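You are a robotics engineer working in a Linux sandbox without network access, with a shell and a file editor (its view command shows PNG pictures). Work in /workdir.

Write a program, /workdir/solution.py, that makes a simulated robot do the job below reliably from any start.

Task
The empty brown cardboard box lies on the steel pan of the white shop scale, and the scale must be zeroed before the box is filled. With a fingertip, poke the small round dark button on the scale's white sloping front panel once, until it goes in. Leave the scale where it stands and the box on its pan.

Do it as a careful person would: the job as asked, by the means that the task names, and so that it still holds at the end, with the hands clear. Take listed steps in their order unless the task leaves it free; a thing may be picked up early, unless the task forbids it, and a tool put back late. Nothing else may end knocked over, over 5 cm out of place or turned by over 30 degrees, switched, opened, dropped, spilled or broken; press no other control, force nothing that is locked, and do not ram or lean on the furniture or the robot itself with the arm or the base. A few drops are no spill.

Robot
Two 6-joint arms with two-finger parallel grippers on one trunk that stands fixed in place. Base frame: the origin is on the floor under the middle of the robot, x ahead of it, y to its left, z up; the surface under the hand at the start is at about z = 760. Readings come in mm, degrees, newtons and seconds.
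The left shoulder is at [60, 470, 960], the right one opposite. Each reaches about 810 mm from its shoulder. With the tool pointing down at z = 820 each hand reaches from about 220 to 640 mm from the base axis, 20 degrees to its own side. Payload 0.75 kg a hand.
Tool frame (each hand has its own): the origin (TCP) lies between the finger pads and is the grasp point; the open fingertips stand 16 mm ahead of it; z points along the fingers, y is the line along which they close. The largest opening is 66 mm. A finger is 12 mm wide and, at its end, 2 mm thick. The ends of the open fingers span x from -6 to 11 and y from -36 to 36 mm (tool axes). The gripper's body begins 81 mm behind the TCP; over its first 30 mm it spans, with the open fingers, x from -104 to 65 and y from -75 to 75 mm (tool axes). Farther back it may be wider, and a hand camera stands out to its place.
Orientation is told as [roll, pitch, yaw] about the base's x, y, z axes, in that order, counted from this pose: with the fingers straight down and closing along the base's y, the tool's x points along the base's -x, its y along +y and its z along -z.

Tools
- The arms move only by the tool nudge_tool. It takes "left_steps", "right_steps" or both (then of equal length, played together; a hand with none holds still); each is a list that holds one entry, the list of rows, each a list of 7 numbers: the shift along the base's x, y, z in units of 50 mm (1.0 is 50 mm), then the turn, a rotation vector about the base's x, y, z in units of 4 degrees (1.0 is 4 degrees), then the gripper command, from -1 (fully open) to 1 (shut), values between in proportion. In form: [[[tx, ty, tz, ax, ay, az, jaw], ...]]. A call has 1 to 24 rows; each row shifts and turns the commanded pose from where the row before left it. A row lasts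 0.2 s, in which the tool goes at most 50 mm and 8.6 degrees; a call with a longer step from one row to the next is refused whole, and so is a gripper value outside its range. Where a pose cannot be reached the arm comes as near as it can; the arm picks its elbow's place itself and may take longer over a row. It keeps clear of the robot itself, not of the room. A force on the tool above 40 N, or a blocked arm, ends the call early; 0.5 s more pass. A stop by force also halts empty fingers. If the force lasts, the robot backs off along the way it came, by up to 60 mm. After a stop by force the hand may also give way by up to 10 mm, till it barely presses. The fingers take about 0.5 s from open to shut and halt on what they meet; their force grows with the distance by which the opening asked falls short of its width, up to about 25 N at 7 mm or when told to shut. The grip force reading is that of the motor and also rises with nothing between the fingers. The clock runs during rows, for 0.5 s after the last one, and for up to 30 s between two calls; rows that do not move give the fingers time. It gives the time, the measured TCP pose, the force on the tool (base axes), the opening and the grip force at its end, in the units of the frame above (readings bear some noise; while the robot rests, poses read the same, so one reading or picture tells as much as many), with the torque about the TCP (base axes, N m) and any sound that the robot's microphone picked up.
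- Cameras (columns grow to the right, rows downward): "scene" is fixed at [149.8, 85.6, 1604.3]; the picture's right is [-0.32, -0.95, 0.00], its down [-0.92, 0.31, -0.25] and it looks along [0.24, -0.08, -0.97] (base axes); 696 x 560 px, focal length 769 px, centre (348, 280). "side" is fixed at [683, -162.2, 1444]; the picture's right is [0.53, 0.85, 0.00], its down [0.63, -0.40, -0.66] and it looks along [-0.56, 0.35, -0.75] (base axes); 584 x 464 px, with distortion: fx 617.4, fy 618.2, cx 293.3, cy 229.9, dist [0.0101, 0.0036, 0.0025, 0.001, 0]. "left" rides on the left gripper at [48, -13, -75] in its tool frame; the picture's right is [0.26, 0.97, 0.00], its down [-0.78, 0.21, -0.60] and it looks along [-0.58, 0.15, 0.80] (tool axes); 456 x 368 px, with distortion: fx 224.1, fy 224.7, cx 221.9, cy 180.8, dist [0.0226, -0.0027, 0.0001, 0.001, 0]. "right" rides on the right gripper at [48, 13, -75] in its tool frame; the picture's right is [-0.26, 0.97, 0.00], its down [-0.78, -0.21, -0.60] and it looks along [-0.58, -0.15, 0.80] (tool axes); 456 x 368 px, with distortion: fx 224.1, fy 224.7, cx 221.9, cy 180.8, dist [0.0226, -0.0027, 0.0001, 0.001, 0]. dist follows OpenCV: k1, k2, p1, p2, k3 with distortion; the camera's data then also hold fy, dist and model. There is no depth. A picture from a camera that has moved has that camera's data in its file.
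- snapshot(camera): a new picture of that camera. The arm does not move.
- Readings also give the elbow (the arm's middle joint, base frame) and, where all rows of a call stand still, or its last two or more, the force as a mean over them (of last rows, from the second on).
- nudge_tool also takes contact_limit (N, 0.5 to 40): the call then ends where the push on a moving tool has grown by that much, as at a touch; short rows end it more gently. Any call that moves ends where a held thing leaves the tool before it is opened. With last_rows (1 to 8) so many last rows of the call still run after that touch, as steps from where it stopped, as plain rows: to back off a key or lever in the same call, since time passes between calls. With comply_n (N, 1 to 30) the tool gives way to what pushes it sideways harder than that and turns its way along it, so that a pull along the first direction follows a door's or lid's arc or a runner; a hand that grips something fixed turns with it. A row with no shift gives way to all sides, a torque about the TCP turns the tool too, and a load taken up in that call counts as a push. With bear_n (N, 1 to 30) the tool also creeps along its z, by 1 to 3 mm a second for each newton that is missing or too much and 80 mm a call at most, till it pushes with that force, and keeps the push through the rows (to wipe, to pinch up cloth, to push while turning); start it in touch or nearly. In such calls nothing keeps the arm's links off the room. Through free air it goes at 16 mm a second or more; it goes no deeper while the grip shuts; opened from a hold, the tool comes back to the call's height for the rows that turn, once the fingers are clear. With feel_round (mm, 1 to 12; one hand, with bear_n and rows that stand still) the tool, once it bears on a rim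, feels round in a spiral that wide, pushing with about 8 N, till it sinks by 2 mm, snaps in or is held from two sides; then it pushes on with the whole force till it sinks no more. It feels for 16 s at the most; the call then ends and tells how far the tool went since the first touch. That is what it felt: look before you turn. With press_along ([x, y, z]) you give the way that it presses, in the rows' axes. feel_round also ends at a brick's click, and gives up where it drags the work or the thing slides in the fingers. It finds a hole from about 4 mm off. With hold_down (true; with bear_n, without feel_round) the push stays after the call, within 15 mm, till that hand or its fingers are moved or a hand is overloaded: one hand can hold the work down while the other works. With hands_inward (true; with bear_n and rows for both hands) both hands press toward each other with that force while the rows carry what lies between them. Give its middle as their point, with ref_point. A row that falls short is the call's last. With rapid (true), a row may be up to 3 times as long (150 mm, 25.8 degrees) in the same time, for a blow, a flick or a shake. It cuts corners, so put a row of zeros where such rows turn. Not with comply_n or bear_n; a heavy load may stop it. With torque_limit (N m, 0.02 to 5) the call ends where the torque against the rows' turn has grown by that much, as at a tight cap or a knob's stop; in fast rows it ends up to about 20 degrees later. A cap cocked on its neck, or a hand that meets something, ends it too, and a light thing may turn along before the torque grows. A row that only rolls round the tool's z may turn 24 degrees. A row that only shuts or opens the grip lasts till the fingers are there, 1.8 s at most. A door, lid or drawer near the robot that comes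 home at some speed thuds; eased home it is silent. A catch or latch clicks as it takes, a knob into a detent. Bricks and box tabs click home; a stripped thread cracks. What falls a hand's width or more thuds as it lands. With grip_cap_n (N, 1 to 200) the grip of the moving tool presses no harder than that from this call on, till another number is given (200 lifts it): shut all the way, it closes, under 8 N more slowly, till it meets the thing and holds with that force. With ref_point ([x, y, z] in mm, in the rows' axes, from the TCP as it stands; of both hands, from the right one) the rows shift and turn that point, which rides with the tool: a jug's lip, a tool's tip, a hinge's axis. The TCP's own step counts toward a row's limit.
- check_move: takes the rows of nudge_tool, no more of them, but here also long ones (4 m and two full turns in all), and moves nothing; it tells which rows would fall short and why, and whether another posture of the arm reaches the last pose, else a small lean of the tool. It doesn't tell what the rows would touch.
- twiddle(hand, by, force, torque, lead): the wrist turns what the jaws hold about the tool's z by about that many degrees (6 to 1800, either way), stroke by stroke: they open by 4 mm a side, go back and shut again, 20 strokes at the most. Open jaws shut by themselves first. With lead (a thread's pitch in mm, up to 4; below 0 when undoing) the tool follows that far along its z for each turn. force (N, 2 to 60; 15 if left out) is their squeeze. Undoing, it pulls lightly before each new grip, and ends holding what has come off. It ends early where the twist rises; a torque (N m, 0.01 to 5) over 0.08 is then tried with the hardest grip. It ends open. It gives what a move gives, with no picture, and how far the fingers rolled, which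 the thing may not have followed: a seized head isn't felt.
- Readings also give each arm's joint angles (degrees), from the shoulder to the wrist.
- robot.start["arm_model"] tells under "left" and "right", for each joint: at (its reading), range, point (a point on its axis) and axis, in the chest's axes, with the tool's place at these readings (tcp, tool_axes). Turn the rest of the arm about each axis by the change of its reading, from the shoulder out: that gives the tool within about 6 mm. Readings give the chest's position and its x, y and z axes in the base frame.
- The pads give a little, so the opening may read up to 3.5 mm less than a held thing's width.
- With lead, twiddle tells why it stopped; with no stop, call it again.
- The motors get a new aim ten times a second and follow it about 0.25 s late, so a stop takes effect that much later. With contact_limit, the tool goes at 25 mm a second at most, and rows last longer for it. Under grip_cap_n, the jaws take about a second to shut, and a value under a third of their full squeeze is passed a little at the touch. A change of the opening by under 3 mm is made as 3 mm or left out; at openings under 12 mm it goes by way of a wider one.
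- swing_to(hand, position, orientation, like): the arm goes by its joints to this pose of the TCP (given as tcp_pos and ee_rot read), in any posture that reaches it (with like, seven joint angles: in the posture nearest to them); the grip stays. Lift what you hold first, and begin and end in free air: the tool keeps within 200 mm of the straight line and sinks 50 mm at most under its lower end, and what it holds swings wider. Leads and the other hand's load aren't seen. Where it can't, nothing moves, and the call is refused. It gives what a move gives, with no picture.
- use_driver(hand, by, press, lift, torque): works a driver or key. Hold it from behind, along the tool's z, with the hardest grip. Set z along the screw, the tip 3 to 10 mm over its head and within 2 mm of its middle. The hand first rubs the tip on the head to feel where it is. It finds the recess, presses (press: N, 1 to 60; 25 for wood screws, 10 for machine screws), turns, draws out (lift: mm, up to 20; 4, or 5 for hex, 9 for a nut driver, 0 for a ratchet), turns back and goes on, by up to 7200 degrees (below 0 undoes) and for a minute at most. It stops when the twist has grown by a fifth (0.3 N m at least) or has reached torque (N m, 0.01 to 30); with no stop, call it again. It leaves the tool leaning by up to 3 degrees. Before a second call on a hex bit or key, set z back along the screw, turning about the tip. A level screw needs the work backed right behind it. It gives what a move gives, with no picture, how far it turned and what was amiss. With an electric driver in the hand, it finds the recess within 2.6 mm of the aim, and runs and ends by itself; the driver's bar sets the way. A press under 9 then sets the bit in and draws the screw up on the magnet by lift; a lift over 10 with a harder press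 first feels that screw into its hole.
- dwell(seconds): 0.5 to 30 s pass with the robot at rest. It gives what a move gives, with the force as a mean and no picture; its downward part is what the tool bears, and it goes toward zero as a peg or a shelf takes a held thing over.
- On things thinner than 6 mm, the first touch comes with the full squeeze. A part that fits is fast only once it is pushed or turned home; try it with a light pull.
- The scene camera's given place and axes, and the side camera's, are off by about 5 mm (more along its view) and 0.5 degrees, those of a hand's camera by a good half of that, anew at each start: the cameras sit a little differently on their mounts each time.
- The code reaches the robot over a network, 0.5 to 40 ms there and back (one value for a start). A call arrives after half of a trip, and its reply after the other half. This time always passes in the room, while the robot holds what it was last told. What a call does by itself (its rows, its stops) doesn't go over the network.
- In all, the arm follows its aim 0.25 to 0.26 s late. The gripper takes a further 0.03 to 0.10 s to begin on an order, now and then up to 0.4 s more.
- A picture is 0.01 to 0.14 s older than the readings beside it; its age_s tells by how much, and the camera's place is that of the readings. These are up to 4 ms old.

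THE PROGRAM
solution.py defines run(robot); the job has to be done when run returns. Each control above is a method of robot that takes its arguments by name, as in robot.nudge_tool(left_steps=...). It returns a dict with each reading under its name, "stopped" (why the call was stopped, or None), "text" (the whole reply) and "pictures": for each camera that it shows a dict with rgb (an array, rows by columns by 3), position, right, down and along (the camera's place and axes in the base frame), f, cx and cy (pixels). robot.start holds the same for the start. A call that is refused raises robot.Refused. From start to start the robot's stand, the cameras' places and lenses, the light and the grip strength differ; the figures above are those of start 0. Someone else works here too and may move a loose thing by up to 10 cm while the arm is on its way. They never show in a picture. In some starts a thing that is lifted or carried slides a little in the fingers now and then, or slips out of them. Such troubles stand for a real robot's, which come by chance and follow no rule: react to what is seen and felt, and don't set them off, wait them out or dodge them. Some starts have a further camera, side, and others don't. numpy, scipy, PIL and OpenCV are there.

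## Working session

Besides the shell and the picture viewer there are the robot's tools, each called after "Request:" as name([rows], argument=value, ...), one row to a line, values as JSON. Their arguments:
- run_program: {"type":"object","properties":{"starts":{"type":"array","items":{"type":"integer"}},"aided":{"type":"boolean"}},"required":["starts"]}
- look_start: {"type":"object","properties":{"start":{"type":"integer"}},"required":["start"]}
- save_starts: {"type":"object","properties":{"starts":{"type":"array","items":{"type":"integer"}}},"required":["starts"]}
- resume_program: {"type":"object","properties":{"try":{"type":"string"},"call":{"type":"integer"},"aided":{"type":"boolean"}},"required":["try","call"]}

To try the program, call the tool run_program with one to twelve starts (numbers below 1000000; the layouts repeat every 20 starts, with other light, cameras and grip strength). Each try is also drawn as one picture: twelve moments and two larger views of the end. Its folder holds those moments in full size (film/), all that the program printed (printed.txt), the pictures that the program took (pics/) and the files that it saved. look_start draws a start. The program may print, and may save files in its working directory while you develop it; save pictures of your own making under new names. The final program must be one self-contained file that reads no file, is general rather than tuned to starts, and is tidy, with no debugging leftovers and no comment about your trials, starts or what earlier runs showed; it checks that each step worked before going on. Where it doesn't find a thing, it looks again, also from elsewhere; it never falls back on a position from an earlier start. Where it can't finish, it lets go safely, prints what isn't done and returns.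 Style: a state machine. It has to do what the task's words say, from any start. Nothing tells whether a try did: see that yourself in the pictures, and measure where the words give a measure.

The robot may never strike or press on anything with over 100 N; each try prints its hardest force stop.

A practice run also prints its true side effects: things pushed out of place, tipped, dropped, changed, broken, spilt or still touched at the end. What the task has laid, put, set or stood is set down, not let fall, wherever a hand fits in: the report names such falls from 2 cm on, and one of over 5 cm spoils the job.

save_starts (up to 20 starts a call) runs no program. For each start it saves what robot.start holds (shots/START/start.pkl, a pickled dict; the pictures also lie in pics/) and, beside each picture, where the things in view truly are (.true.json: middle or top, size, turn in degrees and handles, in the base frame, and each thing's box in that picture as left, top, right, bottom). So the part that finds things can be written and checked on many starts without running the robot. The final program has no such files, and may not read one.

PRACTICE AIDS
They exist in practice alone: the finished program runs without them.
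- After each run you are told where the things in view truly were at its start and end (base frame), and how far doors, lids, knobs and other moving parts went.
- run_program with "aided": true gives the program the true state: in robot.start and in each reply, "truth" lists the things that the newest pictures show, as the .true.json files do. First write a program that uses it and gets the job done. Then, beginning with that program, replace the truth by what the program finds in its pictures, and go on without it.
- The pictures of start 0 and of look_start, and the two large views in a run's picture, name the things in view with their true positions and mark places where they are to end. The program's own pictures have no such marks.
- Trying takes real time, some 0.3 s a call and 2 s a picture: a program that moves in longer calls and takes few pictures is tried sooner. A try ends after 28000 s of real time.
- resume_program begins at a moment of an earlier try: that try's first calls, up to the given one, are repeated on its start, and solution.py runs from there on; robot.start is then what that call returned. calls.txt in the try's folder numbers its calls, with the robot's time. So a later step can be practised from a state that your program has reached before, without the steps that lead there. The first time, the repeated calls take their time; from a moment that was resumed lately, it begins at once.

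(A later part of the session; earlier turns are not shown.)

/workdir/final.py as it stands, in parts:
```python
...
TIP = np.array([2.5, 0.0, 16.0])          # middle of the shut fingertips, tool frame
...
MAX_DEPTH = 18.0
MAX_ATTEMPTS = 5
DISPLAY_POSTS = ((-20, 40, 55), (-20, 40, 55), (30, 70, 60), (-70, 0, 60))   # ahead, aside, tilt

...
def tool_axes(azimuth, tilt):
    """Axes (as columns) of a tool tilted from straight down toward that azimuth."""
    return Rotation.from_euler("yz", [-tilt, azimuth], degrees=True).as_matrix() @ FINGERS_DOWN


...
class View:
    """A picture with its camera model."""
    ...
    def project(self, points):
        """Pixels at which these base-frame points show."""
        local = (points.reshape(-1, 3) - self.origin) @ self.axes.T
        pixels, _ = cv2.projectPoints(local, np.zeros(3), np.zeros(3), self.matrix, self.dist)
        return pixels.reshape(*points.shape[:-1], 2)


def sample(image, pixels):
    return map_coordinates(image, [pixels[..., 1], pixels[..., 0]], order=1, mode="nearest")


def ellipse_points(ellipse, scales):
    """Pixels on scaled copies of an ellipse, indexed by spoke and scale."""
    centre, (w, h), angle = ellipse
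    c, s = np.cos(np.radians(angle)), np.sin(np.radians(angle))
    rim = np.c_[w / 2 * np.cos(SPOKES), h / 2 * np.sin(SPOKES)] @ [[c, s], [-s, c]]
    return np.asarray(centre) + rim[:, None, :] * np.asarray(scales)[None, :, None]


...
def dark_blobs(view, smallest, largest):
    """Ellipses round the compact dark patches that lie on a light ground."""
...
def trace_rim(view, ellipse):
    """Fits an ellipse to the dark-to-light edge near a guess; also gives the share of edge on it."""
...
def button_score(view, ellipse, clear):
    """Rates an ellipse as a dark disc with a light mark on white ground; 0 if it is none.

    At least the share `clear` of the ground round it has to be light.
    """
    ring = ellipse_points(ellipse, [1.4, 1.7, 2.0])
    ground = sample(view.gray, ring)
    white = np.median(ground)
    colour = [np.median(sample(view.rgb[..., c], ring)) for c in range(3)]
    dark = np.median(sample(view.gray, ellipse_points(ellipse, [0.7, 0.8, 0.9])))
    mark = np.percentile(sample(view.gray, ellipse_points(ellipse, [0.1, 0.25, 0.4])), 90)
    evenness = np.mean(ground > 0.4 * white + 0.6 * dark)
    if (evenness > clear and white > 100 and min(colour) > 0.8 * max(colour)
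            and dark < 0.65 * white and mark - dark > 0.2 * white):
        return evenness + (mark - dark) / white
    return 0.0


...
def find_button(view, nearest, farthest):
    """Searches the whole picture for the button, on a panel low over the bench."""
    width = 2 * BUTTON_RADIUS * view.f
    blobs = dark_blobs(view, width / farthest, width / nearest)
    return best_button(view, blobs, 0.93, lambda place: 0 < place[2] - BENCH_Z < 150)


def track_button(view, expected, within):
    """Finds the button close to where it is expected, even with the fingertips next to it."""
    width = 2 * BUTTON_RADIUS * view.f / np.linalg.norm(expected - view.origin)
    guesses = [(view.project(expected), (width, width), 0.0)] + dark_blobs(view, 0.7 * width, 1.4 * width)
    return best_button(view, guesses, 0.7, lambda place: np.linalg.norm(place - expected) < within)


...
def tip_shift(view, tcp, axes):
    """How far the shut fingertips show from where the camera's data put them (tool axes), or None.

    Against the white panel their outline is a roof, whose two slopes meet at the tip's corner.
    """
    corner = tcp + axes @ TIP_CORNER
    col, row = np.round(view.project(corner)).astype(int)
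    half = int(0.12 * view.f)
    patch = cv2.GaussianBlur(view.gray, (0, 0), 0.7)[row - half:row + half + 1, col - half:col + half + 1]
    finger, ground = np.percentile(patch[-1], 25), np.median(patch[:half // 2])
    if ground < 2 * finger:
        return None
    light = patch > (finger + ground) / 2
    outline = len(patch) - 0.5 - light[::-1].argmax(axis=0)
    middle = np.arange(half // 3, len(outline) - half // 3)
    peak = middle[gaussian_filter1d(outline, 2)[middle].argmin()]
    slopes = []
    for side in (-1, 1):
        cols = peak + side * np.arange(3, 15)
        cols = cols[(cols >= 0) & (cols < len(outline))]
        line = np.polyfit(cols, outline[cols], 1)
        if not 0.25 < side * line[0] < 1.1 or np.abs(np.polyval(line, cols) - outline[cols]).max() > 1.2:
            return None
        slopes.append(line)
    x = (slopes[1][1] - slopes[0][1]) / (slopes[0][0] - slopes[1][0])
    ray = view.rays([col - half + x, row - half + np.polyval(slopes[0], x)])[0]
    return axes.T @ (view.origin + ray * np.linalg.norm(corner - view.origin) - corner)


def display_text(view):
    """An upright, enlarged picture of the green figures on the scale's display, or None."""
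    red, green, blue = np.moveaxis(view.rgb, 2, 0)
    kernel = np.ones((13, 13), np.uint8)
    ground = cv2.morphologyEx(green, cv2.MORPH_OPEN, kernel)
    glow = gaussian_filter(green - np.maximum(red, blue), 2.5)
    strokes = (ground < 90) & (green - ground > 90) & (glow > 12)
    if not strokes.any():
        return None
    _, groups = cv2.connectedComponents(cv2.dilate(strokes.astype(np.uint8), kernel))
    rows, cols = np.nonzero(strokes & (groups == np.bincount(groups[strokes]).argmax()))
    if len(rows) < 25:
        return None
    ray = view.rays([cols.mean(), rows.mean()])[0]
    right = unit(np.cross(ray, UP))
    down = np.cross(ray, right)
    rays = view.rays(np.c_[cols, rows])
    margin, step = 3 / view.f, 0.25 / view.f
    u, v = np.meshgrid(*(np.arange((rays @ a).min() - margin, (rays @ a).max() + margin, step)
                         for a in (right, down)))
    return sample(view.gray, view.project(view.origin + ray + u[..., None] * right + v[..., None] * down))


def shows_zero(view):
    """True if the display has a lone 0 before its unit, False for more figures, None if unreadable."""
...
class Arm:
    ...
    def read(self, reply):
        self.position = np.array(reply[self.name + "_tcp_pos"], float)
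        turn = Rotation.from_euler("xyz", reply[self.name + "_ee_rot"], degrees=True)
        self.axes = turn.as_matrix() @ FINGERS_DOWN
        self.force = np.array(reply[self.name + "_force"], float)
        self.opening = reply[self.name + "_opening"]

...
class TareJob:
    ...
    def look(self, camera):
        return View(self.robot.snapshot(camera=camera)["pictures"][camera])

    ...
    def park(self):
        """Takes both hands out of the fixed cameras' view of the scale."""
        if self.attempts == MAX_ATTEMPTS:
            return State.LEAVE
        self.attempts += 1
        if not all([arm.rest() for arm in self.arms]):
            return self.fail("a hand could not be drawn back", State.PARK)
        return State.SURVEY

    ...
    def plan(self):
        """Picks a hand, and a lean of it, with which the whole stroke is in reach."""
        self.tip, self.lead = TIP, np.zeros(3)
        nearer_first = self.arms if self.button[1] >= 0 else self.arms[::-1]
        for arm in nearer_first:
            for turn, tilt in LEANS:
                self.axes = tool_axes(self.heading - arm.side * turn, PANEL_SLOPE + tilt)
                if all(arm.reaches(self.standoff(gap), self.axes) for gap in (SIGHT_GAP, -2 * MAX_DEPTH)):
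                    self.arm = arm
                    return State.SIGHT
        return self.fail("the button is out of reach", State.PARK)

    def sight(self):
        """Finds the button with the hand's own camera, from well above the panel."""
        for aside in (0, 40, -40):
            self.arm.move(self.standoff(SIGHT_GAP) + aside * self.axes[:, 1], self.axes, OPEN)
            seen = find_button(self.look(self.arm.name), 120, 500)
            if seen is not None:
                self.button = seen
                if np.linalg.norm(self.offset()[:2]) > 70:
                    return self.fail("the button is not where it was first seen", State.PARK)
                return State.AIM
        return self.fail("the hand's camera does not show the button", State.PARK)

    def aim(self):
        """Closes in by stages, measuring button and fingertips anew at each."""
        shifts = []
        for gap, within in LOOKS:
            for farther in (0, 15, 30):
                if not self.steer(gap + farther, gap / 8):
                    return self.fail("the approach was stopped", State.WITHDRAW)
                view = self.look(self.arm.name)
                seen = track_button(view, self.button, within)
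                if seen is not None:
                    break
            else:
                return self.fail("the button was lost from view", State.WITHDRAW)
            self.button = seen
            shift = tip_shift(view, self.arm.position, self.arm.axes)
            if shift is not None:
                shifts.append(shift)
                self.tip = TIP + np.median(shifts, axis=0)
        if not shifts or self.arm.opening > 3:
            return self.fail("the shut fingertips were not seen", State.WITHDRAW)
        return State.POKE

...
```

View /workdir/v/a.png

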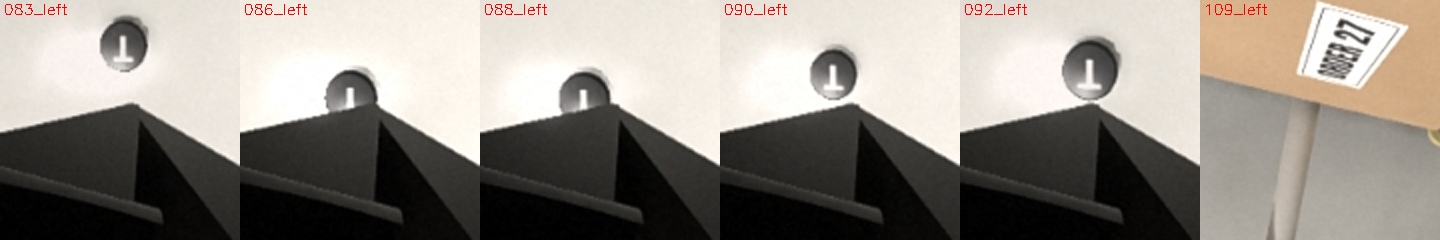

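```bash
cd /workdir && head -20 runs/012_start31009/calls.txt | tr '\n' ';'; echo; ls runs/012_start31010/pics | grep png | tr '\n' ' '; echo; cat > t6.py <<'E'
import glob,json,cv2,numpy as np,final as F,sys
np.set_printoptions(suppress=True,precision=1)
def load(f):
    d=json.load(open(f[:-4]+'.json'));d['rgb']=cv2.imread(f)[...,::-1];return F.View(d)
if __name__=='__main__':
  for d in sys.argv[1:]:
    fs=[f for f in sorted(glob.glob(f'runs/{d}/pics/*_left.png')) if '/000_' not in f]
    R=F.tool_axes(-19.5,31);B=None
    for f in fs[:6]+(fs[-7:-1] if len(fs)>8 else []):
        v=load(f);b=F.find_button(v,120,500)
        if b is None and B is not None:b=F.track_button(v,B,30)
        if b is not None:B=b
        print(f[-12:-4],R.T@(v.origin-[416,20,826]),np.degrees(R.T@v.axes[2]),None if b is None else R.T@(b-[416,20,826]))
E
python3 t6.py 012_start31009 012_start31020
```

```text
1 1.4 s nudge_tool;2 2.7 s nudge_tool;3 2.7 s snapshot;4 2.9 s check_move;5 2.9 s check_move;6 4.8 s nudge_tool;7 4.8 s snapshot;8 6.9 s nudge_tool;9 6.9 s snapshot;10 8.2 s nudge_tool;11 8.3 s snapshot;12 9.4 s nudge_tool;13 9.4 s snapshot;14 10.7 s nudge_tool;15 10.7 s snapshot;16 13.1 s nudge_tool;17 13.1 s snapshot;18 14.5 s nudge_tool;19 16.4 s nudge_tool;20 16.4 s snapshot;
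000_left.png 000_right.png 000_scene.png 000_side.png 003_scene.png 007_left.png 010_left.png 012_left.png 014_left.png 026_left.png 
007_left [  49.7  -16.4 -251.6] [-32.7   8.5  46.3] [ 6.9  1.  -8.6]
009_left [  51.8  -11.8 -185.8] [-33.4   8.1  45.9] [ 8.2 -0.6 -7.2]
012_left [  59.4   -9.8 -155.4] [-32.8   8.3  46.2] None
014_left [  59.5  -11.5 -159. ] [-32.2   8.9  46.5] None
016_left [  56.3  -13.1 -178.6] [-32.    9.   46.7] [ 7.7 -1.1 -7.5]
018_left [  47.5  -15.2 -152.2] [-32.8   8.5  46.2] [ 8.1 -1.4 -6.9]
081_left [  53.   -15.8 -248.5] [-32.7   8.3  46.3] [ 6.6  0.6 -6.7]
083_left [  51.6  -10.6 -183.7] [-33.2   7.9  46. ] [ 8.3 -0.8 -7.3]
086_left [  59.7  -11.1 -155.4] [-32.7   8.2  46.3] None
088_left [  59.6  -11.  -157.9] [-32.2   8.8  46.6] None
090_left [  55.8  -14.3 -179.2] [-32.1   9.1  46.6] [ 7.7 -1.2 -8.3]
092_left [  49.4  -14.9 -152.6] [-32.9   8.4  46.2] [ 8.2 -1.4 -6.9]
007_left [  50.1   -8.8 -261.9] [-32.7   7.5  46.4] [6.8 8.7 4.9]
009_left [  54.2    0.5 -171.3] [-33.3   7.2  46.1] [5.4 8.7 5.3]
012_left [  51.9    0.2 -145.1] [-32.9   7.5  46.3] [4.5 8.3 6.1]
014_left [  49.4   -1.6 -128.5] [-32.9   7.6  46.3] [4.  8.  7.3]
027_left [ -14.3   -0.5 -243.4] [-43.7  26.   26.3] None
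```

```bash
cd /workdir && cp final.py final_v1.py && python3 - <<'E'
s=open('final.py').read()
def rep(old,new):
    global s
    assert s.count(old)==1,old
    s=s.replace(old,new)
rep("half = int(0.12 * view.f)","half = int(0.2 * view.f)")
rep('''        cols = peak + side * np.arange(3, 15)
        cols = cols[(cols >= 0) & (cols < len(outline))]
        line = np.polyfit(cols, outline[cols], 1)
        if not 0.25 < side * line[0] < 1.1 or np.abs(np.polyval(line, cols) - outline[cols]).max() > 1.2:
            return None
        slopes.append(line)
    x = (slopes[1][1] - slopes[0][1]) / (slopes[0][0] - slopes[1][0])
''','''        cols = np.clip(peak + side * np.arange(3, 15), 0, len(outline) - 1)
        line = np.polyfit(cols, outline[cols], 1)
        if side * line[0] < 0 or np.abs(np.polyval(line, cols) - outline[cols]).max() > 1.5:
            return None
        slopes.append(line)
    bend = slopes[1][0] - slopes[0][0]
    if not 0.45 < bend < 2.0:
        return None
    x = (slopes[0][1] - slopes[1][1]) / bend
''')
rep("MAX_ATTEMPTS = 5\n","ATTEMPTS_PER_HAND = 3\n")
rep("if self.attempts == MAX_ATTEMPTS:","if self.attempts == 2 * ATTEMPTS_PER_HAND:")
rep('''        nearer_first = self.arms if self.button[1] >= 0 else self.arms[::-1]
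        for arm in nearer_first:
''','''        nearer, other = self.arms if self.button[1] >= 0 else self.arms[::-1]
        for arm in (nearer, other) if self.attempts <= ATTEMPTS_PER_HAND else (other, nearer):
''')
open('final.py','w').write(s)
E
cat > t7.py <<'E'
import glob,numpy as np,final as F,final_v1 as G,cv2
from t6 import load
np.set_printoptions(suppress=True,precision=2,linewidth=200)
def tool(v,hand):
    sg=1 if hand=='left' else -1
    C=np.array([[.26*sg,.97,0],[-.78,.21*sg,-.6],[-.58,.15*sg,.8]])
    U,_,V=np.linalg.svd(v.axes.T@C);R=U@V
    return v.origin-R@[48,-13*sg,-75],R
def feats(view,place):
    w=18*view.f/np.linalg.norm(place-view.origin);best=None
    for g in F.dark_blobs(view,.7*w,1.4*w):
        if np.linalg.norm(np.array(g[0])-view.project(place))>w/2: continue
        e,r=F.trace_rim(view,g)
        ring=F.ellipse_points(e,[1.4,1.7,2.]);gr=F.sample(view.gray,ring);wh=np.median(gr)
        col=[np.median(F.sample(view.rgb[...,c],ring)) for c in range(3)]
        dk=np.median(F.sample(view.gray,F.ellipse_points(e,[.7,.8,.9])));mk=np.percentile(F.sample(view.gray,F.ellipse_points(e,[.1,.25,.4])),90)
        f=[r,np.mean(gr>.4*wh+.6*dk),wh,min(col)/max(col),dk/wh,(mk-dk)/wh]
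        if best is None or r>best[0]:best=f
    return best
if __name__=='__main__':
  A={'scene':[],'sight':[],'close':[]};n=[0,0,0];diff=[]
  for d in sorted(glob.glob('runs/0*_start*')):
    if d[5:8]<'007' or d[5:8] in('010','011'): continue
    B=None;sh=[]
    for f in sorted(glob.glob(d+'/pics/*.png')):
        if '/000_' in f: continue
        v=load(f)
        if 'scene' in f:
            b=F.find_button(v,400,1400);B=None
            A['scene'].append(feats(v,b));continue
        hand=f.split('_')[-1][:-4];p,R=tool(v,hand)
        b=F.find_button(v,120,500) if B is None else F.track_button(v,B,30)
        if b is not None:
            ft=feats(v,b)
            if ft: A['sight' if B is None else 'close'].append(ft)
        t,u=F.tip_shift(v,p,R),G.tip_shift(v,p,R)
        sh.append('-' if t is None else '%.1f,%.1f'%tuple(t[:2]))
        if t is not None and u is not None: diff.append(np.abs(t-u).max())
        if t is None and u is not None: print('LOST',f)
        if b is not None:B=b
    print(d[5:],*sh[:12])
  print('max diff',max(diff))
  print('round even white colour dark mark')
  for k,a in A.items(): a=np.array(a);print(k,len(a),a.min(0),a.max(0))
E
python3 t7.py
```

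```text
007_start10 - 1.4,-4.7 1.4,-4.5 1.4,-4.6 - -
007_start15 - -3.2,-1.4 -3.3,-1.6 -3.2,-1.5 - -
007_start3 - 1.9,-1.1 1.9,-1.1 1.9,-1.1 - -
008_start2000 - -0.2,-0.2 -0.2,-0.2 -0.1,-0.4 - -
008_start2001 - 0.4,-0.3 0.4,-0.3 0.4,-0.3 - -
008_start2002 - -1.2,-1.6 -1.1,-1.6 -1.1,-1.6 - -
008_start2004 - -1.7,-0.5 -1.7,-0.5 -1.7,-0.5 - -
008_start2005 - -0.5,-1.7 -0.4,-1.8 -0.3,-1.7 - -
008_start2006 - 1.0,0.4 1.0,0.3 1.0,0.4 - -
008_start2007 - -0.1,-2.5 0.0,-2.3 -0.1,-2.5 - -
008_start2008 - -2.9,1.0 -2.9,1.0 -2.8,1.0 - -
009_start2000 - - 0.4,-2.6 0.4,-2.6 0.4,-2.5 1.5,-0.5 - - - -
009_start2001 - - - 1.3,2.7 1.2,2.7 1.2,2.7 - - - - -
LOST runs/012_start31009/pics/052_left.png
012_start31009 - 5.8,-1.7 - - 5.8,-1.6 5.8,-1.5 - 5.9,-1.6 - - 5.6,-1.1 -
012_start31010 - -2.0,-0.5 -2.0,-0.5 -2.0,-0.5 -
012_start31011 - -1.0,-3.2 -1.0,-3.1 -1.0,-3.1 -
012_start31012 - -0.7,-1.0 -0.6,-0.8 -0.6,-0.8 -
012_start31013 - 0.3,0.1 0.3,0.2 0.3,0.1 -
012_start31014 - 3.6,-1.3 3.6,-1.3 3.5,-1.1 -
012_start31015 - 0.0,-0.6 -0.1,-0.6 -0.1,-0.4 -
012_start31016 - 1.3,-2.3 1.3,-2.2 1.3,-2.2 -
012_start31017 - -0.6,2.5 -0.6,2.4 -0.5,2.4 -
012_start31018 - -1.3,-2.2 -1.3,-2.1 -1.3,-2.1 -
012_start31019 - 1.9,-1.1 1.9,-1.1 1.9,-1.1 -
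012_start31020 - 2.6,-0.2 2.6,-0.3 2.7,-0.4 -
max diff 0.3113562696139468
round even white colour dark mark
scene 27 [  1.     1.   148.21   0.91   0.25   0.66] [  1.     1.   254.58   1.     0.34   0.94]
sight 29 [  0.96   1.   186.83   0.91   0.3    0.36] [  1.     1.   254.75   1.     0.47   0.72]
close 88 [  0.69   0.7  168.62   0.92   0.33   0.51] [  1.     1.   254.71   1.     0.49   0.76]
```

```bash
cd /workdir && cat > t8.py <<'E'
import glob,numpy as np,final as F,final_v1 as G,cv2
from t6 import load
from t7 import tool
np.set_printoptions(suppress=True,precision=2,linewidth=200)
v=load('runs/012_start31009/pics/052_left.png');p,R=tool(v,'left');print('052 old',G.tip_shift(v,p,R))
cv2.imwrite('v/a.png',cv2.resize(cv2.imread('runs/012_start31009/pics/052_left.png')[75:185,172:282],None,fx=3,fy=3,interpolation=cv2.INTER_CUBIC))
rng=np.random.default_rng(0);res={}
for d in sorted(glob.glob('runs/0*_start*')):
    if d[5:8] not in('007','008','009','012'): continue
    for f in sorted(glob.glob(d+'/pics/*.png')):
        if '/000_' in f or 'scene' in f: continue
        v=load(f);hand=f.split('_')[-1][:-4];p,R=tool(v,hand);t=F.tip_shift(v,p,R)
        if t is None: continue
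        rgb=v.rgb.copy()
        for name in('shift','dim','bright','blur','noise'):
            for k in range(4):
                e=np.zeros(3);im=rgb
                if name=='shift': e=np.r_[rng.uniform(-10,10,2),0]
                if name=='dim': im=rgb*rng.uniform(.5,.8)
                if name=='bright': im=np.clip(rgb*rng.uniform(1.2,1.6),0,255)
                if name=='blur': im=cv2.GaussianBlur(rgb,(0,0),rng.uniform(.6,1.5))
                if name=='noise': im=rgb+rng.normal(0,rng.uniform(4,10),rgb.shape)
                v.rgb=im;v.gray=im.mean(2);q=p+R@(t+e)
                u=F.tip_shift(v,q,R)
                err=None if u is None else np.linalg.norm(v.project(q+R@(F.TIP_CORNER+u))-v.project(p+R@(F.TIP_CORNER+t)))
                res.setdefault(name,[]).append(err)
        break
for k,a in res.items(): print(k,len(a),'lost',sum(x is None for x in a),'max px',max(x for x in a if x is not None))
E
python3 t8.py
```

```text
052 old [ 6.74 -9.35  3.47]
shift 100 lost 1 max px 0.7446330530648465
dim 100 lost 0 max px 0.35215770718188105
bright 100 lost 0 max px 1.0409779544480198
blur 100 lost 0 max px 0.7661504707003974
noise 100 lost 0 max px 0.5018282393157883
```

View /workdir/v/a.png

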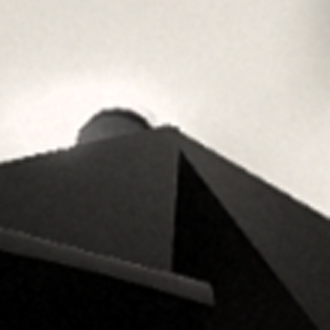

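```bash
cd /workdir && python3 - <<'E'
s=open('final.py').read()
def rep(old,new):
    global s
    assert s.count(old)==1,old
    s=s.replace(old,new)
rep('''        """Closes in by stages, measuring button and fingertips anew at each."""
        shifts = []
''','''        """Closes in by stages, measuring the fingertips once and the button anew at each."""
        shift = None
''')
rep('''            shift = tip_shift(view, self.arm.position, self.arm.axes)
            if shift is not None:
                shifts.append(shift)
                self.tip = TIP + np.median(shifts, axis=0)
        if not shifts or self.arm.opening > 3:
''','''            if shift is None and self.arm.opening < 3:
                shift = tip_shift(view, self.arm.position, self.arm.axes)
                self.tip = TIP if shift is None else TIP + shift
        if shift is None:
''')
open('final.py','w').write(s)
E
cat t1.py
```

```text
import pickle,json,glob,os,time,numpy as np,final as vis
E={};H={};t0=time.time();n=0
for i in sorted(map(int,os.listdir('shots'))):
    if not os.path.exists(f'shots/{i}/start.pkl'): continue
    s=pickle.load(open(f'shots/{i}/start.pkl','rb'))
    B=[t for t in json.load(open(f'shots/{i}/pics/000_scene.true.json'))['things'] if 'tare' in t['name']]
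    B=np.array(B[0]['handles'][0])
    for cam,p in s['pictures'].items():
        v=vis.View(p); n+=1
        f=vis.find_button(v,*((400,1400) if cam in('scene','side') else (120,500)))
        if f is None:
            if cam=='scene': print('miss',i,cam)
        elif np.linalg.norm(v.project(f)-v.project(B))>40: print('false',i,cam,np.round(f))
        else: E.setdefault(cam,[]).append(f-B); H.setdefault(cam,[]).append(vis.panel_heading(v,f,np.inf if cam in('scene','side') else 97))
print(n//4,'starts',round((time.time()-t0)/n,3),'s per picture')
for c in E: print(c,len(E[c]),'err min',np.round(np.min(E[c],0)),'mean',np.round(np.mean(E[c],0)),'max',np.round(np.max(E[c],0)),'heading',np.percentile(H[c],[0,10,50,90,100]))
```

Request:
save_starts(starts=[50000,50001,50002,50003,50004,50005,50006,50007,50008,50009,50010,50011,50012,50013,50014,50015,50016,50017,50018,50019])

```text
shots/50000: start.pkl, pics/000_scene.true.json, pics/000_right.true.json, pics/000_left.true.json, pics/000_side.true.json
shots/50001: start.pkl, pics/000_scene.true.json, pics/000_right.true.json, pics/000_left.true.json, pics/000_side.true.json
shots/50002: start.pkl, pics/000_scene.true.json, pics/000_right.true.json, pics/000_left.true.json, pics/000_side.true.json
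shots/50003: start.pkl, pics/000_scene.true.json, pics/000_right.true.json, pics/000_left.true.json, pics/000_side.true.json
shots/50004: start.pkl, pics/000_scene.true.json, pics/000_right.true.json, pics/000_left.true.json, pics/000_side.true.json
shots/50005: start.pkl, pics/000_scene.true.json, pics/000_right.true.json, pics/000_left.true.json, pics/000_side.true.json
shots/50006: start.pkl, pics/000_scene.true.json, pics/000_right.true.json, pics/000_left.true.json, pics/000_side.true.json
shots/50007: start.pkl, pics/000_scene.true.json, pics/000_right.true.json, pics/000_left.true.json, pics/000_side.true.json
shots/50008: start.pkl, pics/000_scene.true.json, pics/000_right.true.json, pics/000_left.true.json, pics/000_side.true.json
shots/50009: start.pkl, pics/000_scene.true.json, pics/000_right.true.json, pics/000_left.true.json, pics/000_side.true.json
shots/50010: start.pkl, pics/000_scene.true.json, pics/000_right.true.json, pics/000_left.true.json, pics/000_side.true.json
shots/50011: start.pkl, pics/000_scene.true.json, pics/000_right.true.json, pics/000_left.true.json, pics/000_side.true.json
shots/50012: start.pkl, pics/000_scene.true.json, pics/000_right.true.json, pics/000_left.true.json, pics/000_side.true.json
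shots/50013: start.pkl, pics/000_scene.true.json, pics/000_right.true.json, pics/000_left.true.json, pics/000_side.true.json
shots/50014: start.pkl, pics/000_scene.true.json, pics/000_right.true.json, pics/000_left.true.json, pics/000_side.true.json
shots/50015: start.pkl, pics/000_scene.true.json, pics/000_right.true.json, pics/000_left.true.json, pics/000_side.true.json
shots/50016: start.pkl, pics/000_scene.true.json, pics/000_right.true.json, pics/000_left.true.json, pics/000_side.true.json
shots/50017: start.pkl, pics/000_scene.true.json, pics/000_right.true.json, pics/000_left.true.json, pics/000_side.true.json
shots/50018: start.pkl, pics/000_scene.true.json, pics/000_right.true.json, pics/000_left.true.json, pics/000_side.true.json
shots/50019: start.pkl, pics/000_scene.true.json, pics/000_right.true.json, pics/000_left.true.json, pics/000_side.true.json
```

Request:
save_starts(starts=[720000,720001,720002,720003,720004,720005,720006,720007,720008,720009,720010,720011,720012,720013,720014,720015,720016,720017,720018,720019])

```text
shots/720000: start.pkl, pics/000_scene.true.json, pics/000_right.true.json, pics/000_left.true.json, pics/000_side.true.json
shots/720001: start.pkl, pics/000_scene.true.json, pics/000_right.true.json, pics/000_left.true.json, pics/000_side.true.json
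shots/720002: start.pkl, pics/000_scene.true.json, pics/000_right.true.json, pics/000_left.true.json, pics/000_side.true.json
shots/720003: start.pkl, pics/000_scene.true.json, pics/000_right.true.json, pics/000_left.true.json, pics/000_side.true.json
shots/720004: start.pkl, pics/000_scene.true.json, pics/000_right.true.json, pics/000_left.true.json, pics/000_side.true.json
shots/720005: start.pkl, pics/000_scene.true.json, pics/000_right.true.json, pics/000_left.true.json, pics/000_side.true.json
shots/720006: start.pkl, pics/000_scene.true.json, pics/000_right.true.json, pics/000_left.true.json, pics/000_side.true.json
shots/720007: start.pkl, pics/000_scene.true.json, pics/000_right.true.json, pics/000_left.true.json, pics/000_side.true.json
start 720008: the simulator could not run this start; take another
shots/720009: start.pkl, pics/000_scene.true.json, pics/000_right.true.json, pics/000_left.true.json, pics/000_side.true.json
shots/720010: start.pkl, pics/000_scene.true.json, pics/000_right.true.json, pics/000_left.true.json, pics/000_side.true.json
shots/720011: start.pkl, pics/000_scene.true.json, pics/000_right.true.json, pics/000_left.true.json, pics/000_side.true.json
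shots/720012: start.pkl, pics/000_scene.true.json, pics/000_right.true.json, pics/000_left.true.json, pics/000_side.true.json
shots/720013: start.pkl, pics/000_scene.true.json, pics/000_right.true.json, pics/000_left.true.json, pics/000_side.true.json
shots/720014: start.pkl, pics/000_scene.true.json, pics/000_right.true.json, pics/000_left.true.json, pics/000_side.true.json
shots/720015: start.pkl, pics/000_scene.true.json, pics/000_right.true.json, pics/000_left.true.json, pics/000_side.true.json
shots/720016: start.pkl, pics/000_scene.true.json, pics/000_right.true.json, pics/000_left.true.json, pics/000_side.true.json
shots/720017: start.pkl, pics/000_scene.true.json, pics/000_right.true.json, pics/000_left.true.json, pics/000_side.true.json
shots/720018: start.pkl, pics/000_scene.true.json, pics/000_right.true.json, pics/000_left.true.json, pics/000_side.true.json
shots/720019: start.pkl, pics/000_scene.true.json, pics/000_right.true.json, pics/000_left.true.json, pics/000_side.true.json
```

```bash
cd /workdir && python3 t1.py; cat > t9.py <<'E'
import glob,numpy as np,final as F,cv2,sys
from t6 import load
np.set_printoptions(suppress=True,precision=2,linewidth=200)
rng=np.random.default_rng(0);res={}
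for d in sorted(glob.glob('runs/0*_start*')):
    if d[5:8] not in('007','008','012') or '31009' in d: continue
    fs=[f for f in sorted(glob.glob(d+'/pics/*.png')) if '/000_' not in f]
    B=None
    for tag,f in zip(('scene','sight','80','58','42','disp'),fs[:5]+fs[-1:]):
        v=load(f);rgb=v.rgb.copy()
        det={'scene':lambda:F.find_button(v,400,1400),'sight':lambda:F.find_button(v,120,500),'disp':lambda:F.shows_zero(v)}.get(tag,lambda:F.track_button(v,B,12))
        b=det()
        if b is None: print('base miss',f);continue
        for name in('dim','bright','cast','blur','noise'):
            im={'dim':lambda:rgb*.65,'bright':lambda:np.clip(rgb*1.35,0,255),'cast':lambda:np.clip(rgb*rng.permutation([.92,1,1.08]),0,255),
                'blur':lambda:cv2.GaussianBlur(rgb,(0,0),.9),'noise':lambda:np.clip(rgb+rng.normal(0,7,rgb.shape),0,255)}[name]().astype(np.float32)
            v.rgb=im;v.gray=im.mean(2);u=det()
            res.setdefault((tag,name),[]).append(None if u is None else (float(u!=b) if tag=='disp' else np.linalg.norm(u-b)))
        if tag!='disp':B=b
for tag in('scene','sight','80','58','42','disp'):
    print(tag,' | '.join('%s lost %d/%d err %.1f'%(n,sum(x is None for x in a),len(a),max([x for x in a if x is not None]+[0])) for (t,n),a in res.items() if t==tag))
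E
python3 t9.py
```

```text
miss 37 scene
miss 50003 scene
miss 720003 scene
miss 720011 scene
miss 720012 scene
98 starts 0.081 s per picture
scene 93 err min [-16. -10. -36.] mean [ 1.  1. -5.] max [26. 21. 25.] heading [-2.5 -0.5 -0.5  0.5  0.5]
right 11 err min [-14. -17. -18.] mean [-1.  1. -1.] max [17. 22. 19.] heading [-12.5  -2.5   1.5   2.5  25.5]
left 20 err min [-13. -28. -20.] mean [ 6. -1. -5.] max [32. 13. 13.] heading [-32.5  -14.8    0.25   1.6    2.5 ]
side 83 err min [-25. -27. -65.] mean [ -3.   0. -12.] max [16. 33. 14.] heading [-1.5 -0.5  0.5  0.5  0.5]
scene dim lost 1/22 err 16.1 | bright lost 0/22 err 26.4 | cast lost 0/22 err 10.5 | blur lost 0/22 err 43.7 | noise lost 0/22 err 11.8
sight dim lost 0/22 err 4.4 | bright lost 5/22 err 12.7 | cast lost 1/22 err 4.5 | blur lost 0/22 err 6.0 | noise lost 0/22 err 7.4
80 dim lost 0/22 err 3.1 | bright lost 1/22 err 6.0 | cast lost 1/22 err 1.6 | blur lost 0/22 err 4.7 | noise lost 0/22 err 1.3
58 dim lost 0/22 err 1.2 | bright lost 0/22 err 5.2 | cast lost 1/22 err 2.6 | blur lost 0/22 err 2.1 | noise lost 0/22 err 1.4
42 dim lost 0/22 err 1.1 | bright lost 0/22 err 2.4 | cast lost 1/22 err 1.1 | blur lost 0/22 err 2.4 | noise lost 0/22 err 1.3
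disp dim lost 0/22 err 0.0 | bright lost 0/22 err 0.0 | cast lost 7/22 err 0.0 | blur lost 0/22 err 0.0 | noise lost 0/22 err 0.0
```

```bash
cd /workdir && python3 - <<'E'
import pickle,json,numpy as np,cv2,final as F
ims=[]
for i in (50003,720003,720011,720012):
    s=pickle.load(open(f'shots/{i}/start.pkl','rb'))
    B=np.array([t for t in json.load(open(f'shots/{i}/pics/000_scene.true.json'))['things'] if 'tare' in t['name']][0]['handles'][0],float)
    v=F.View(s['pictures']['scene']);c,r=np.round(v.project(B)).astype(int)
    ims.append(cv2.resize(s['pictures']['scene']['rgb'][r-50:r+50,c-50:c+50,::-1],(250,250),interpolation=cv2.INTER_CUBIC))
cv2.imwrite('v/a.png',np.hstack(ims))
s=open('final.py').read()
old='''    if (evenness > clear and white > 100 and min(colour) > 0.8 * max(colour)
            and dark < 0.65 * white and mark - dark > 0.2 * white):'''
new='''    if (evenness > clear and white > 80 and min(colour) > 0.75 * max(colour)
            and dark < 0.75 * white and mark - dark > 0.14 * white):'''
assert old in s
open('final.py','w').write(s.replace(old,new))
E
python3 t1.py; python3 t9.py
```

```text
false 15 left [776. 335. 775.]
false 35 left [842. 343. 768.]
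miss 37 scene
miss 50003 scene
miss 720003 scene
miss 720011 scene
miss 720012 scene
98 starts 0.082 s per picture
scene 93 err min [-16. -10. -36.] mean [ 1.  1. -5.] max [26. 21. 25.] heading [-2.5 -0.5 -0.5  0.5  0.5]
right 11 err min [-14. -17. -18.] mean [-1.  1. -1.] max [17. 22. 19.] heading [-12.5  -2.5   1.5   2.5  25.5]
left 20 err min [-13. -28. -20.] mean [ 6. -1. -5.] max [32. 13. 13.] heading [-32.5  -14.8    0.25   1.6    2.5 ]
side 83 err min [-25. -27. -65.] mean [ -3.   0. -12.] max [16. 33. 14.] heading [-1.5 -0.5  0.5  0.5  0.5]
scene dim lost 0/22 err 16.1 | bright lost 0/22 err 26.4 | cast lost 0/22 err 10.5 | blur lost 0/22 err 43.7 | noise lost 0/22 err 11.8
sight dim lost 0/22 err 4.4 | bright lost 5/22 err 12.7 | cast lost 0/22 err 4.5 | blur lost 0/22 err 6.0 | noise lost 0/22 err 7.4
80 dim lost 0/22 err 3.1 | bright lost 0/22 err 6.0 | cast lost 0/22 err 1.6 | blur lost 0/22 err 4.7 | noise lost 0/22 err 1.3
58 dim lost 0/22 err 1.2 | bright lost 0/22 err 5.2 | cast lost 0/22 err 2.6 | blur lost 0/22 err 2.1 | noise lost 0/22 err 1.4
42 dim lost 0/22 err 1.1 | bright lost 0/22 err 2.4 | cast lost 0/22 err 1.1 | blur lost 0/22 err 2.4 | noise lost 0/22 err 1.3
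disp dim lost 0/22 err 0.0 | bright lost 0/22 err 0.0 | cast lost 7/22 err 0.0 | blur lost 0/22 err 0.0 | noise lost 0/22 err 0.0
```

View /workdir/v/a.png

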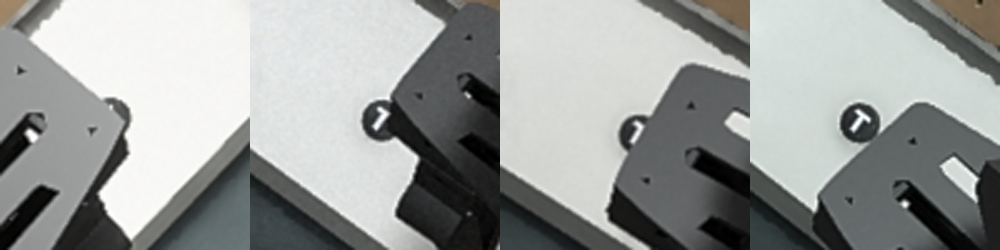

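```bash
cd /workdir && python3 - <<'E'
s=open('final.py').read()
new='''    if (evenness > clear and white > 80 and min(colour) > 0.8 * max(colour)
            and dark < 0.65 * white and mark - dark > 0.2 * white):'''
old='''    if (evenness > clear and white > 80 and min(colour) > 0.75 * max(colour)
            and dark < 0.75 * white and mark - dark > 0.14 * white):'''
assert old in s
open('final.py','w').write(s.replace(old,new))
E
python3 t1.py | grep -E "false|starts"; python3 - <<'E'
import glob,numpy as np,final as F,cv2
from t6 import load
from t7 import feats
np.set_printoptions(suppress=True,precision=2,linewidth=200)
ims=[]
for d in sorted(glob.glob('runs/0*_start*')):
    if d[5:8] not in('007','008','012') or '31009' in d: continue
    f=[f for f in sorted(glob.glob(d+'/pics/*.png')) if '/000_' not in f][1]
    v=load(f);b=F.find_button(v,120,500);f0=feats(v,b);o=v.rgb.copy()
    v.rgb=np.clip(v.rgb*1.35,0,255);v.gray=v.rgb.mean(2)
    if F.find_button(v,120,500) is None:
        print(d,np.array(f0),np.array(feats(v,b)))
        c,r=np.round(v.project(b)).astype(int)
        ims.append(np.vstack([cv2.resize(x[r-16:r+16,c-16:c+16,::-1].astype(np.uint8),(160,160),interpolation=cv2.INTER_NEAREST) for x in(o,v.rgb)]))
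cv2.imwrite('v/a.png',np.hstack(ims))
E
```

```text
98 starts 0.091 s per picture
runs/007_start3 [  0.96   1.   254.65   1.     0.46   0.55] [  0.79   1.   255.     1.     0.59   0.41]
runs/008_start2000 [  1.     1.   253.89   0.99   0.37   0.62] [  0.88   1.   255.     1.     0.5    0.5 ]
runs/008_start2004 [  1.     1.   253.97   1.     0.37   0.55] [  0.88   1.   255.     1.     0.48   0.52]
runs/012_start31013 [  0.98   1.   254.75   1.     0.45   0.52] [  0.77   1.   255.     1.     0.57   0.43]
runs/012_start31016 [  0.98   1.   254.7    1.     0.41   0.56] [  0.85   1.   255.     1.     0.55   0.45]
```

View /workdir/v/a.png

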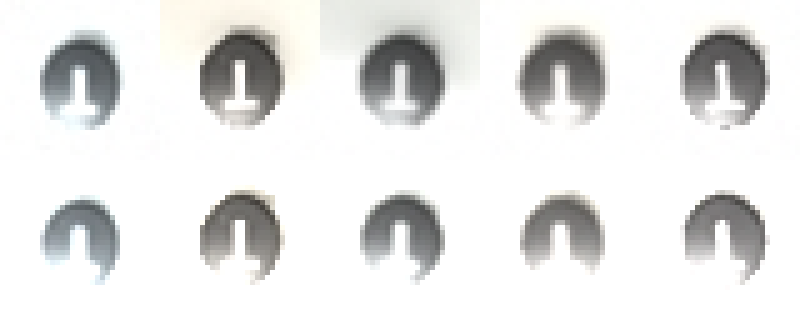

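```bash
cd /workdir && python3 - <<'E'
s=open('final.py').read()
old='''            seen = find_button(self.look(self.arm.name), 120, 500)
            if seen is not None:
'''
new='''            view = self.look(self.arm.name)
            seen = find_button(view, 120, 500)
            if seen is None:
                seen = track_button(view, self.button, 70)   # glare can wash out part of the rim
            if seen is not None:
'''
assert s.count(old)==1
s=s.replace(old,new)
old='''    red, green, blue = np.moveaxis(view.rgb, 2, 0)
'''
new='''    cast = np.clip(np.median(view.rgb / (view.gray[..., None] + 1), axis=(0, 1)), 0.88, 1.12)
    red, green, blue = np.moveaxis(view.rgb / cast, 2, 0)
'''
assert s.count(old)==1
s=s.replace(old,new)
open('final.py','w').write(s)
t=open('t9.py').read()
t=t.replace("'sight':lambda:F.find_button(v,120,500)","'sight':lambda:next((x for x in (F.find_button(v,120,500),F.track_button(v,B,70)) if x is not None),None)")
open('t9.py','w').write(t)
E
python3 t9.py; python3 - <<'E'
import glob,pickle,numpy as np,final as F,final_v1 as G
from t6 import load
for s in (1,3,8,9,10,15):
    B,log=pickle.load(open(f'runs/005_start{s}/log.pkl','rb'))
    print(s,[(t,F.shows_zero(F.View(r['pictures']['left']))) for t,r in log if t in('s_before','s_after')],end=' ')
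print()
for d in('010_start2000','010_start2002','009_start2000','009_start2001'):
    print(d,[(f[-13:-4],z,G.shows_zero(load(f))) for f in sorted(glob.glob(f'runs/{d}/pics/*t.png')) for z in [F.shows_zero(load(f))] if z is not None])
E
```

```text
scene dim lost 0/22 err 16.1 | bright lost 0/22 err 26.4 | cast lost 0/22 err 10.5 | blur lost 0/22 err 43.7 | noise lost 0/22 err 11.8
sight dim lost 0/22 err 4.4 | bright lost 0/22 err 12.7 | cast lost 1/22 err 4.5 | blur lost 0/22 err 6.0 | noise lost 0/22 err 7.4
80 dim lost 0/22 err 3.1 | bright lost 1/22 err 6.0 | cast lost 1/22 err 1.6 | blur lost 0/22 err 4.7 | noise lost 0/22 err 1.3
58 dim lost 0/22 err 1.2 | bright lost 0/22 err 5.2 | cast lost 1/22 err 2.6 | blur lost 0/22 err 2.1 | noise lost 0/22 err 1.4
42 dim lost 0/22 err 1.1 | bright lost 0/22 err 2.4 | cast lost 1/22 err 1.1 | blur lost 0/22 err 2.4 | noise lost 0/22 err 1.3
disp dim lost 0/22 err 0.0 | bright lost 0/22 err 0.0 | cast lost 0/22 err 0.0 | blur lost 0/22 err 0.0 | noise lost 0/22 err 0.0
1 [('s_before', False), ('s_after', True)] 3 [('s_before', False), ('s_after', True)] 8 [('s_before', False), ('s_after', False)] 9 [('s_before', False), ('s_after', True)] 10 [('s_before', False), ('s_after', True)] 15 [('s_before', False), ('s_after', False)] 
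010_start2000 [('/007_left', False, False), ('/009_left', False, False), ('/011_left', False, False), ('/030_left', False, False), ('/033_left', False, False), ('/036_left', False, False), ('/040_left', False, False), ('/046_left', False, False), ('/067_left', True, True)]
010_start2002 [('/007_left', False, False), ('/013_left', False, False), ('/031_left', False, False), ('/034_left', False, False), ('/037_left', False, False), ('/040_left', False, False), ('/047_left', False, False), ('/067_left', True, True)]
009_start2000 [('010_right', False, False), ('041_right', True, True)]
009_start2001 [('012_right', False, False), ('043_right', True, True)]
```

```bash
cd /workdir && cp final.py solution.py && python3 - <<'E'
import pickle
for s in (1,3,8,9,10,15):
    B,log=pickle.load(open(f'runs/005_start{s}/log.pkl','rb'))
    print(s,any('click' in str(r.get('heard')) for t,r in log),end='; ')
E
```

```text
1 True; 3 True; 8 False; 9 True; 10 True; 15 False; 
```

Request:
run_program(starts=[31009])

```text
start 31009: the program ran to its end; ended at 26 s after 27 calls; force stops 0; side effects: none; picture: runs/016_start31009/film.png
truly, at the start (base frame, mm): shop scale tare button middle [416.0, 20.0, 824.0], slid to -0.0 (shut 0.0, open 2.0); box lid middle [590.0, 84.0, 913.0], turned to -0.0 degrees (shut 0.0, open 98.0); order box middle [590.0, 80.0, 894.0], turned -90.0 degrees; shop scale middle [570.0, 80.0, 970.0], turned -90.0 degrees; box lid middle [416.0, -434.0, 1129.0], turned to -0.0 degrees (shut 0.0, open 98.0); takeaway box middle [413.0, -427.0, 1175.0], turned 177.0 degrees; box lid middle [417.0, -427.0, 1194.0], turned to -0.0 degrees (shut 0.0, open 98.0); box lid middle [420.0, -453.0, 1001.0], turned to -0.0 degrees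 (shut 0.0, open 98.0); box lid middle [418.0, -458.0, 1065.0], turned to -0.0 degrees (shut 0.0, open 98.0); box lid middle [419.0, -444.0, 936.0], turned to -0.0 degrees (shut 0.0, open 98.0); takeaway box middle [415.0, -444.0, 918.0], turned 177.0 degrees; lid right corner tab middle [583.0, 318.0, 763.0], turned to 0.0 degrees (shut 85.0, open 0.0); lid right corner tab middle [577.0, 323.0, 761.0], turned to 0.0 degrees (shut 85.0, open 0.0); box lid middle [420.0, -453.0, 872.0], turned to -0.0 degrees (shut 0.0, open 98.0)
truly, at the end (base frame, mm): shop scale tare button middle [416.0, 20.0, 824.0], slid to -0.0 (shut 0.0, open 2.0); box lid middle [416.0, -434.0, 1129.0], turned to -0.0 degrees (shut 0.0, open 98.0); box lid middle [417.0, -427.0, 1194.0], turned to -0.0 degrees (shut 0.0, open 98.0); takeaway box middle [413.0, -427.0, 1175.0], turned 177.0 degrees; box lid middle [418.0, -458.0, 1065.0], turned to -0.0 degrees (shut 0.0, open 98.0); box lid middle [420.0, -453.0, 1001.0], turned to -0.0 degrees (shut 0.0, open 98.0); box lid middle [419.0, -444.0, 936.0], turned to -0.0 degrees (shut 0.0, open 98.0); box lid middle [420.0, -453.0, 872.0], turned to -0.0 degrees (shut 0.0, open 98.0); box lid middle [590.0, 84.0, 913.0], turned to -0.0 degrees (shut 0.0, open 98.0); box lid middle [422.0, -446.0, 808.0], turned to -0.0 degrees (shut 0.0, open 98.0); order box middle [590.0, 80.0, 894.0], turned -90.0 degrees
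truly, parts that move: shop scale tare button slides from 0 (shut) to 2 (open) mm: -0 at the start, -0 to 2 on the way, -0 at the end; box lid turns from 0 (shut) to 98 (open) degrees: -0 at the start, -0 to -0 on the way, -0 at the end; box lid turns from 0 (shut) to 98 (open) degrees: -0 at the start, -0 to -0 on the way, -0 at the end; box lid turns from 0 (shut) to 98 (open) degrees: -0 at the start, -0 to -0 on the way, -0 at the end; box lid turns from 0 (shut) to 98 (open) degrees: -0 at the start, -0 to -0 on the way, -0 at the end; box lid turns from 0 (shut) to 98 (open) degrees: -0 at the start, -0 to -0 on the way, -0 at the end; box lid turns from 0 (shut) to 98 (open) degrees: -0 at the start, -0 to -0 on the way, -0 at the end; lid right corner tab turns from 85 (shut) to 0 (open) degrees: 0 at the start, 0 to 0 on the way, 0 at the end
Done: the button was poked and the display reads 0.
```

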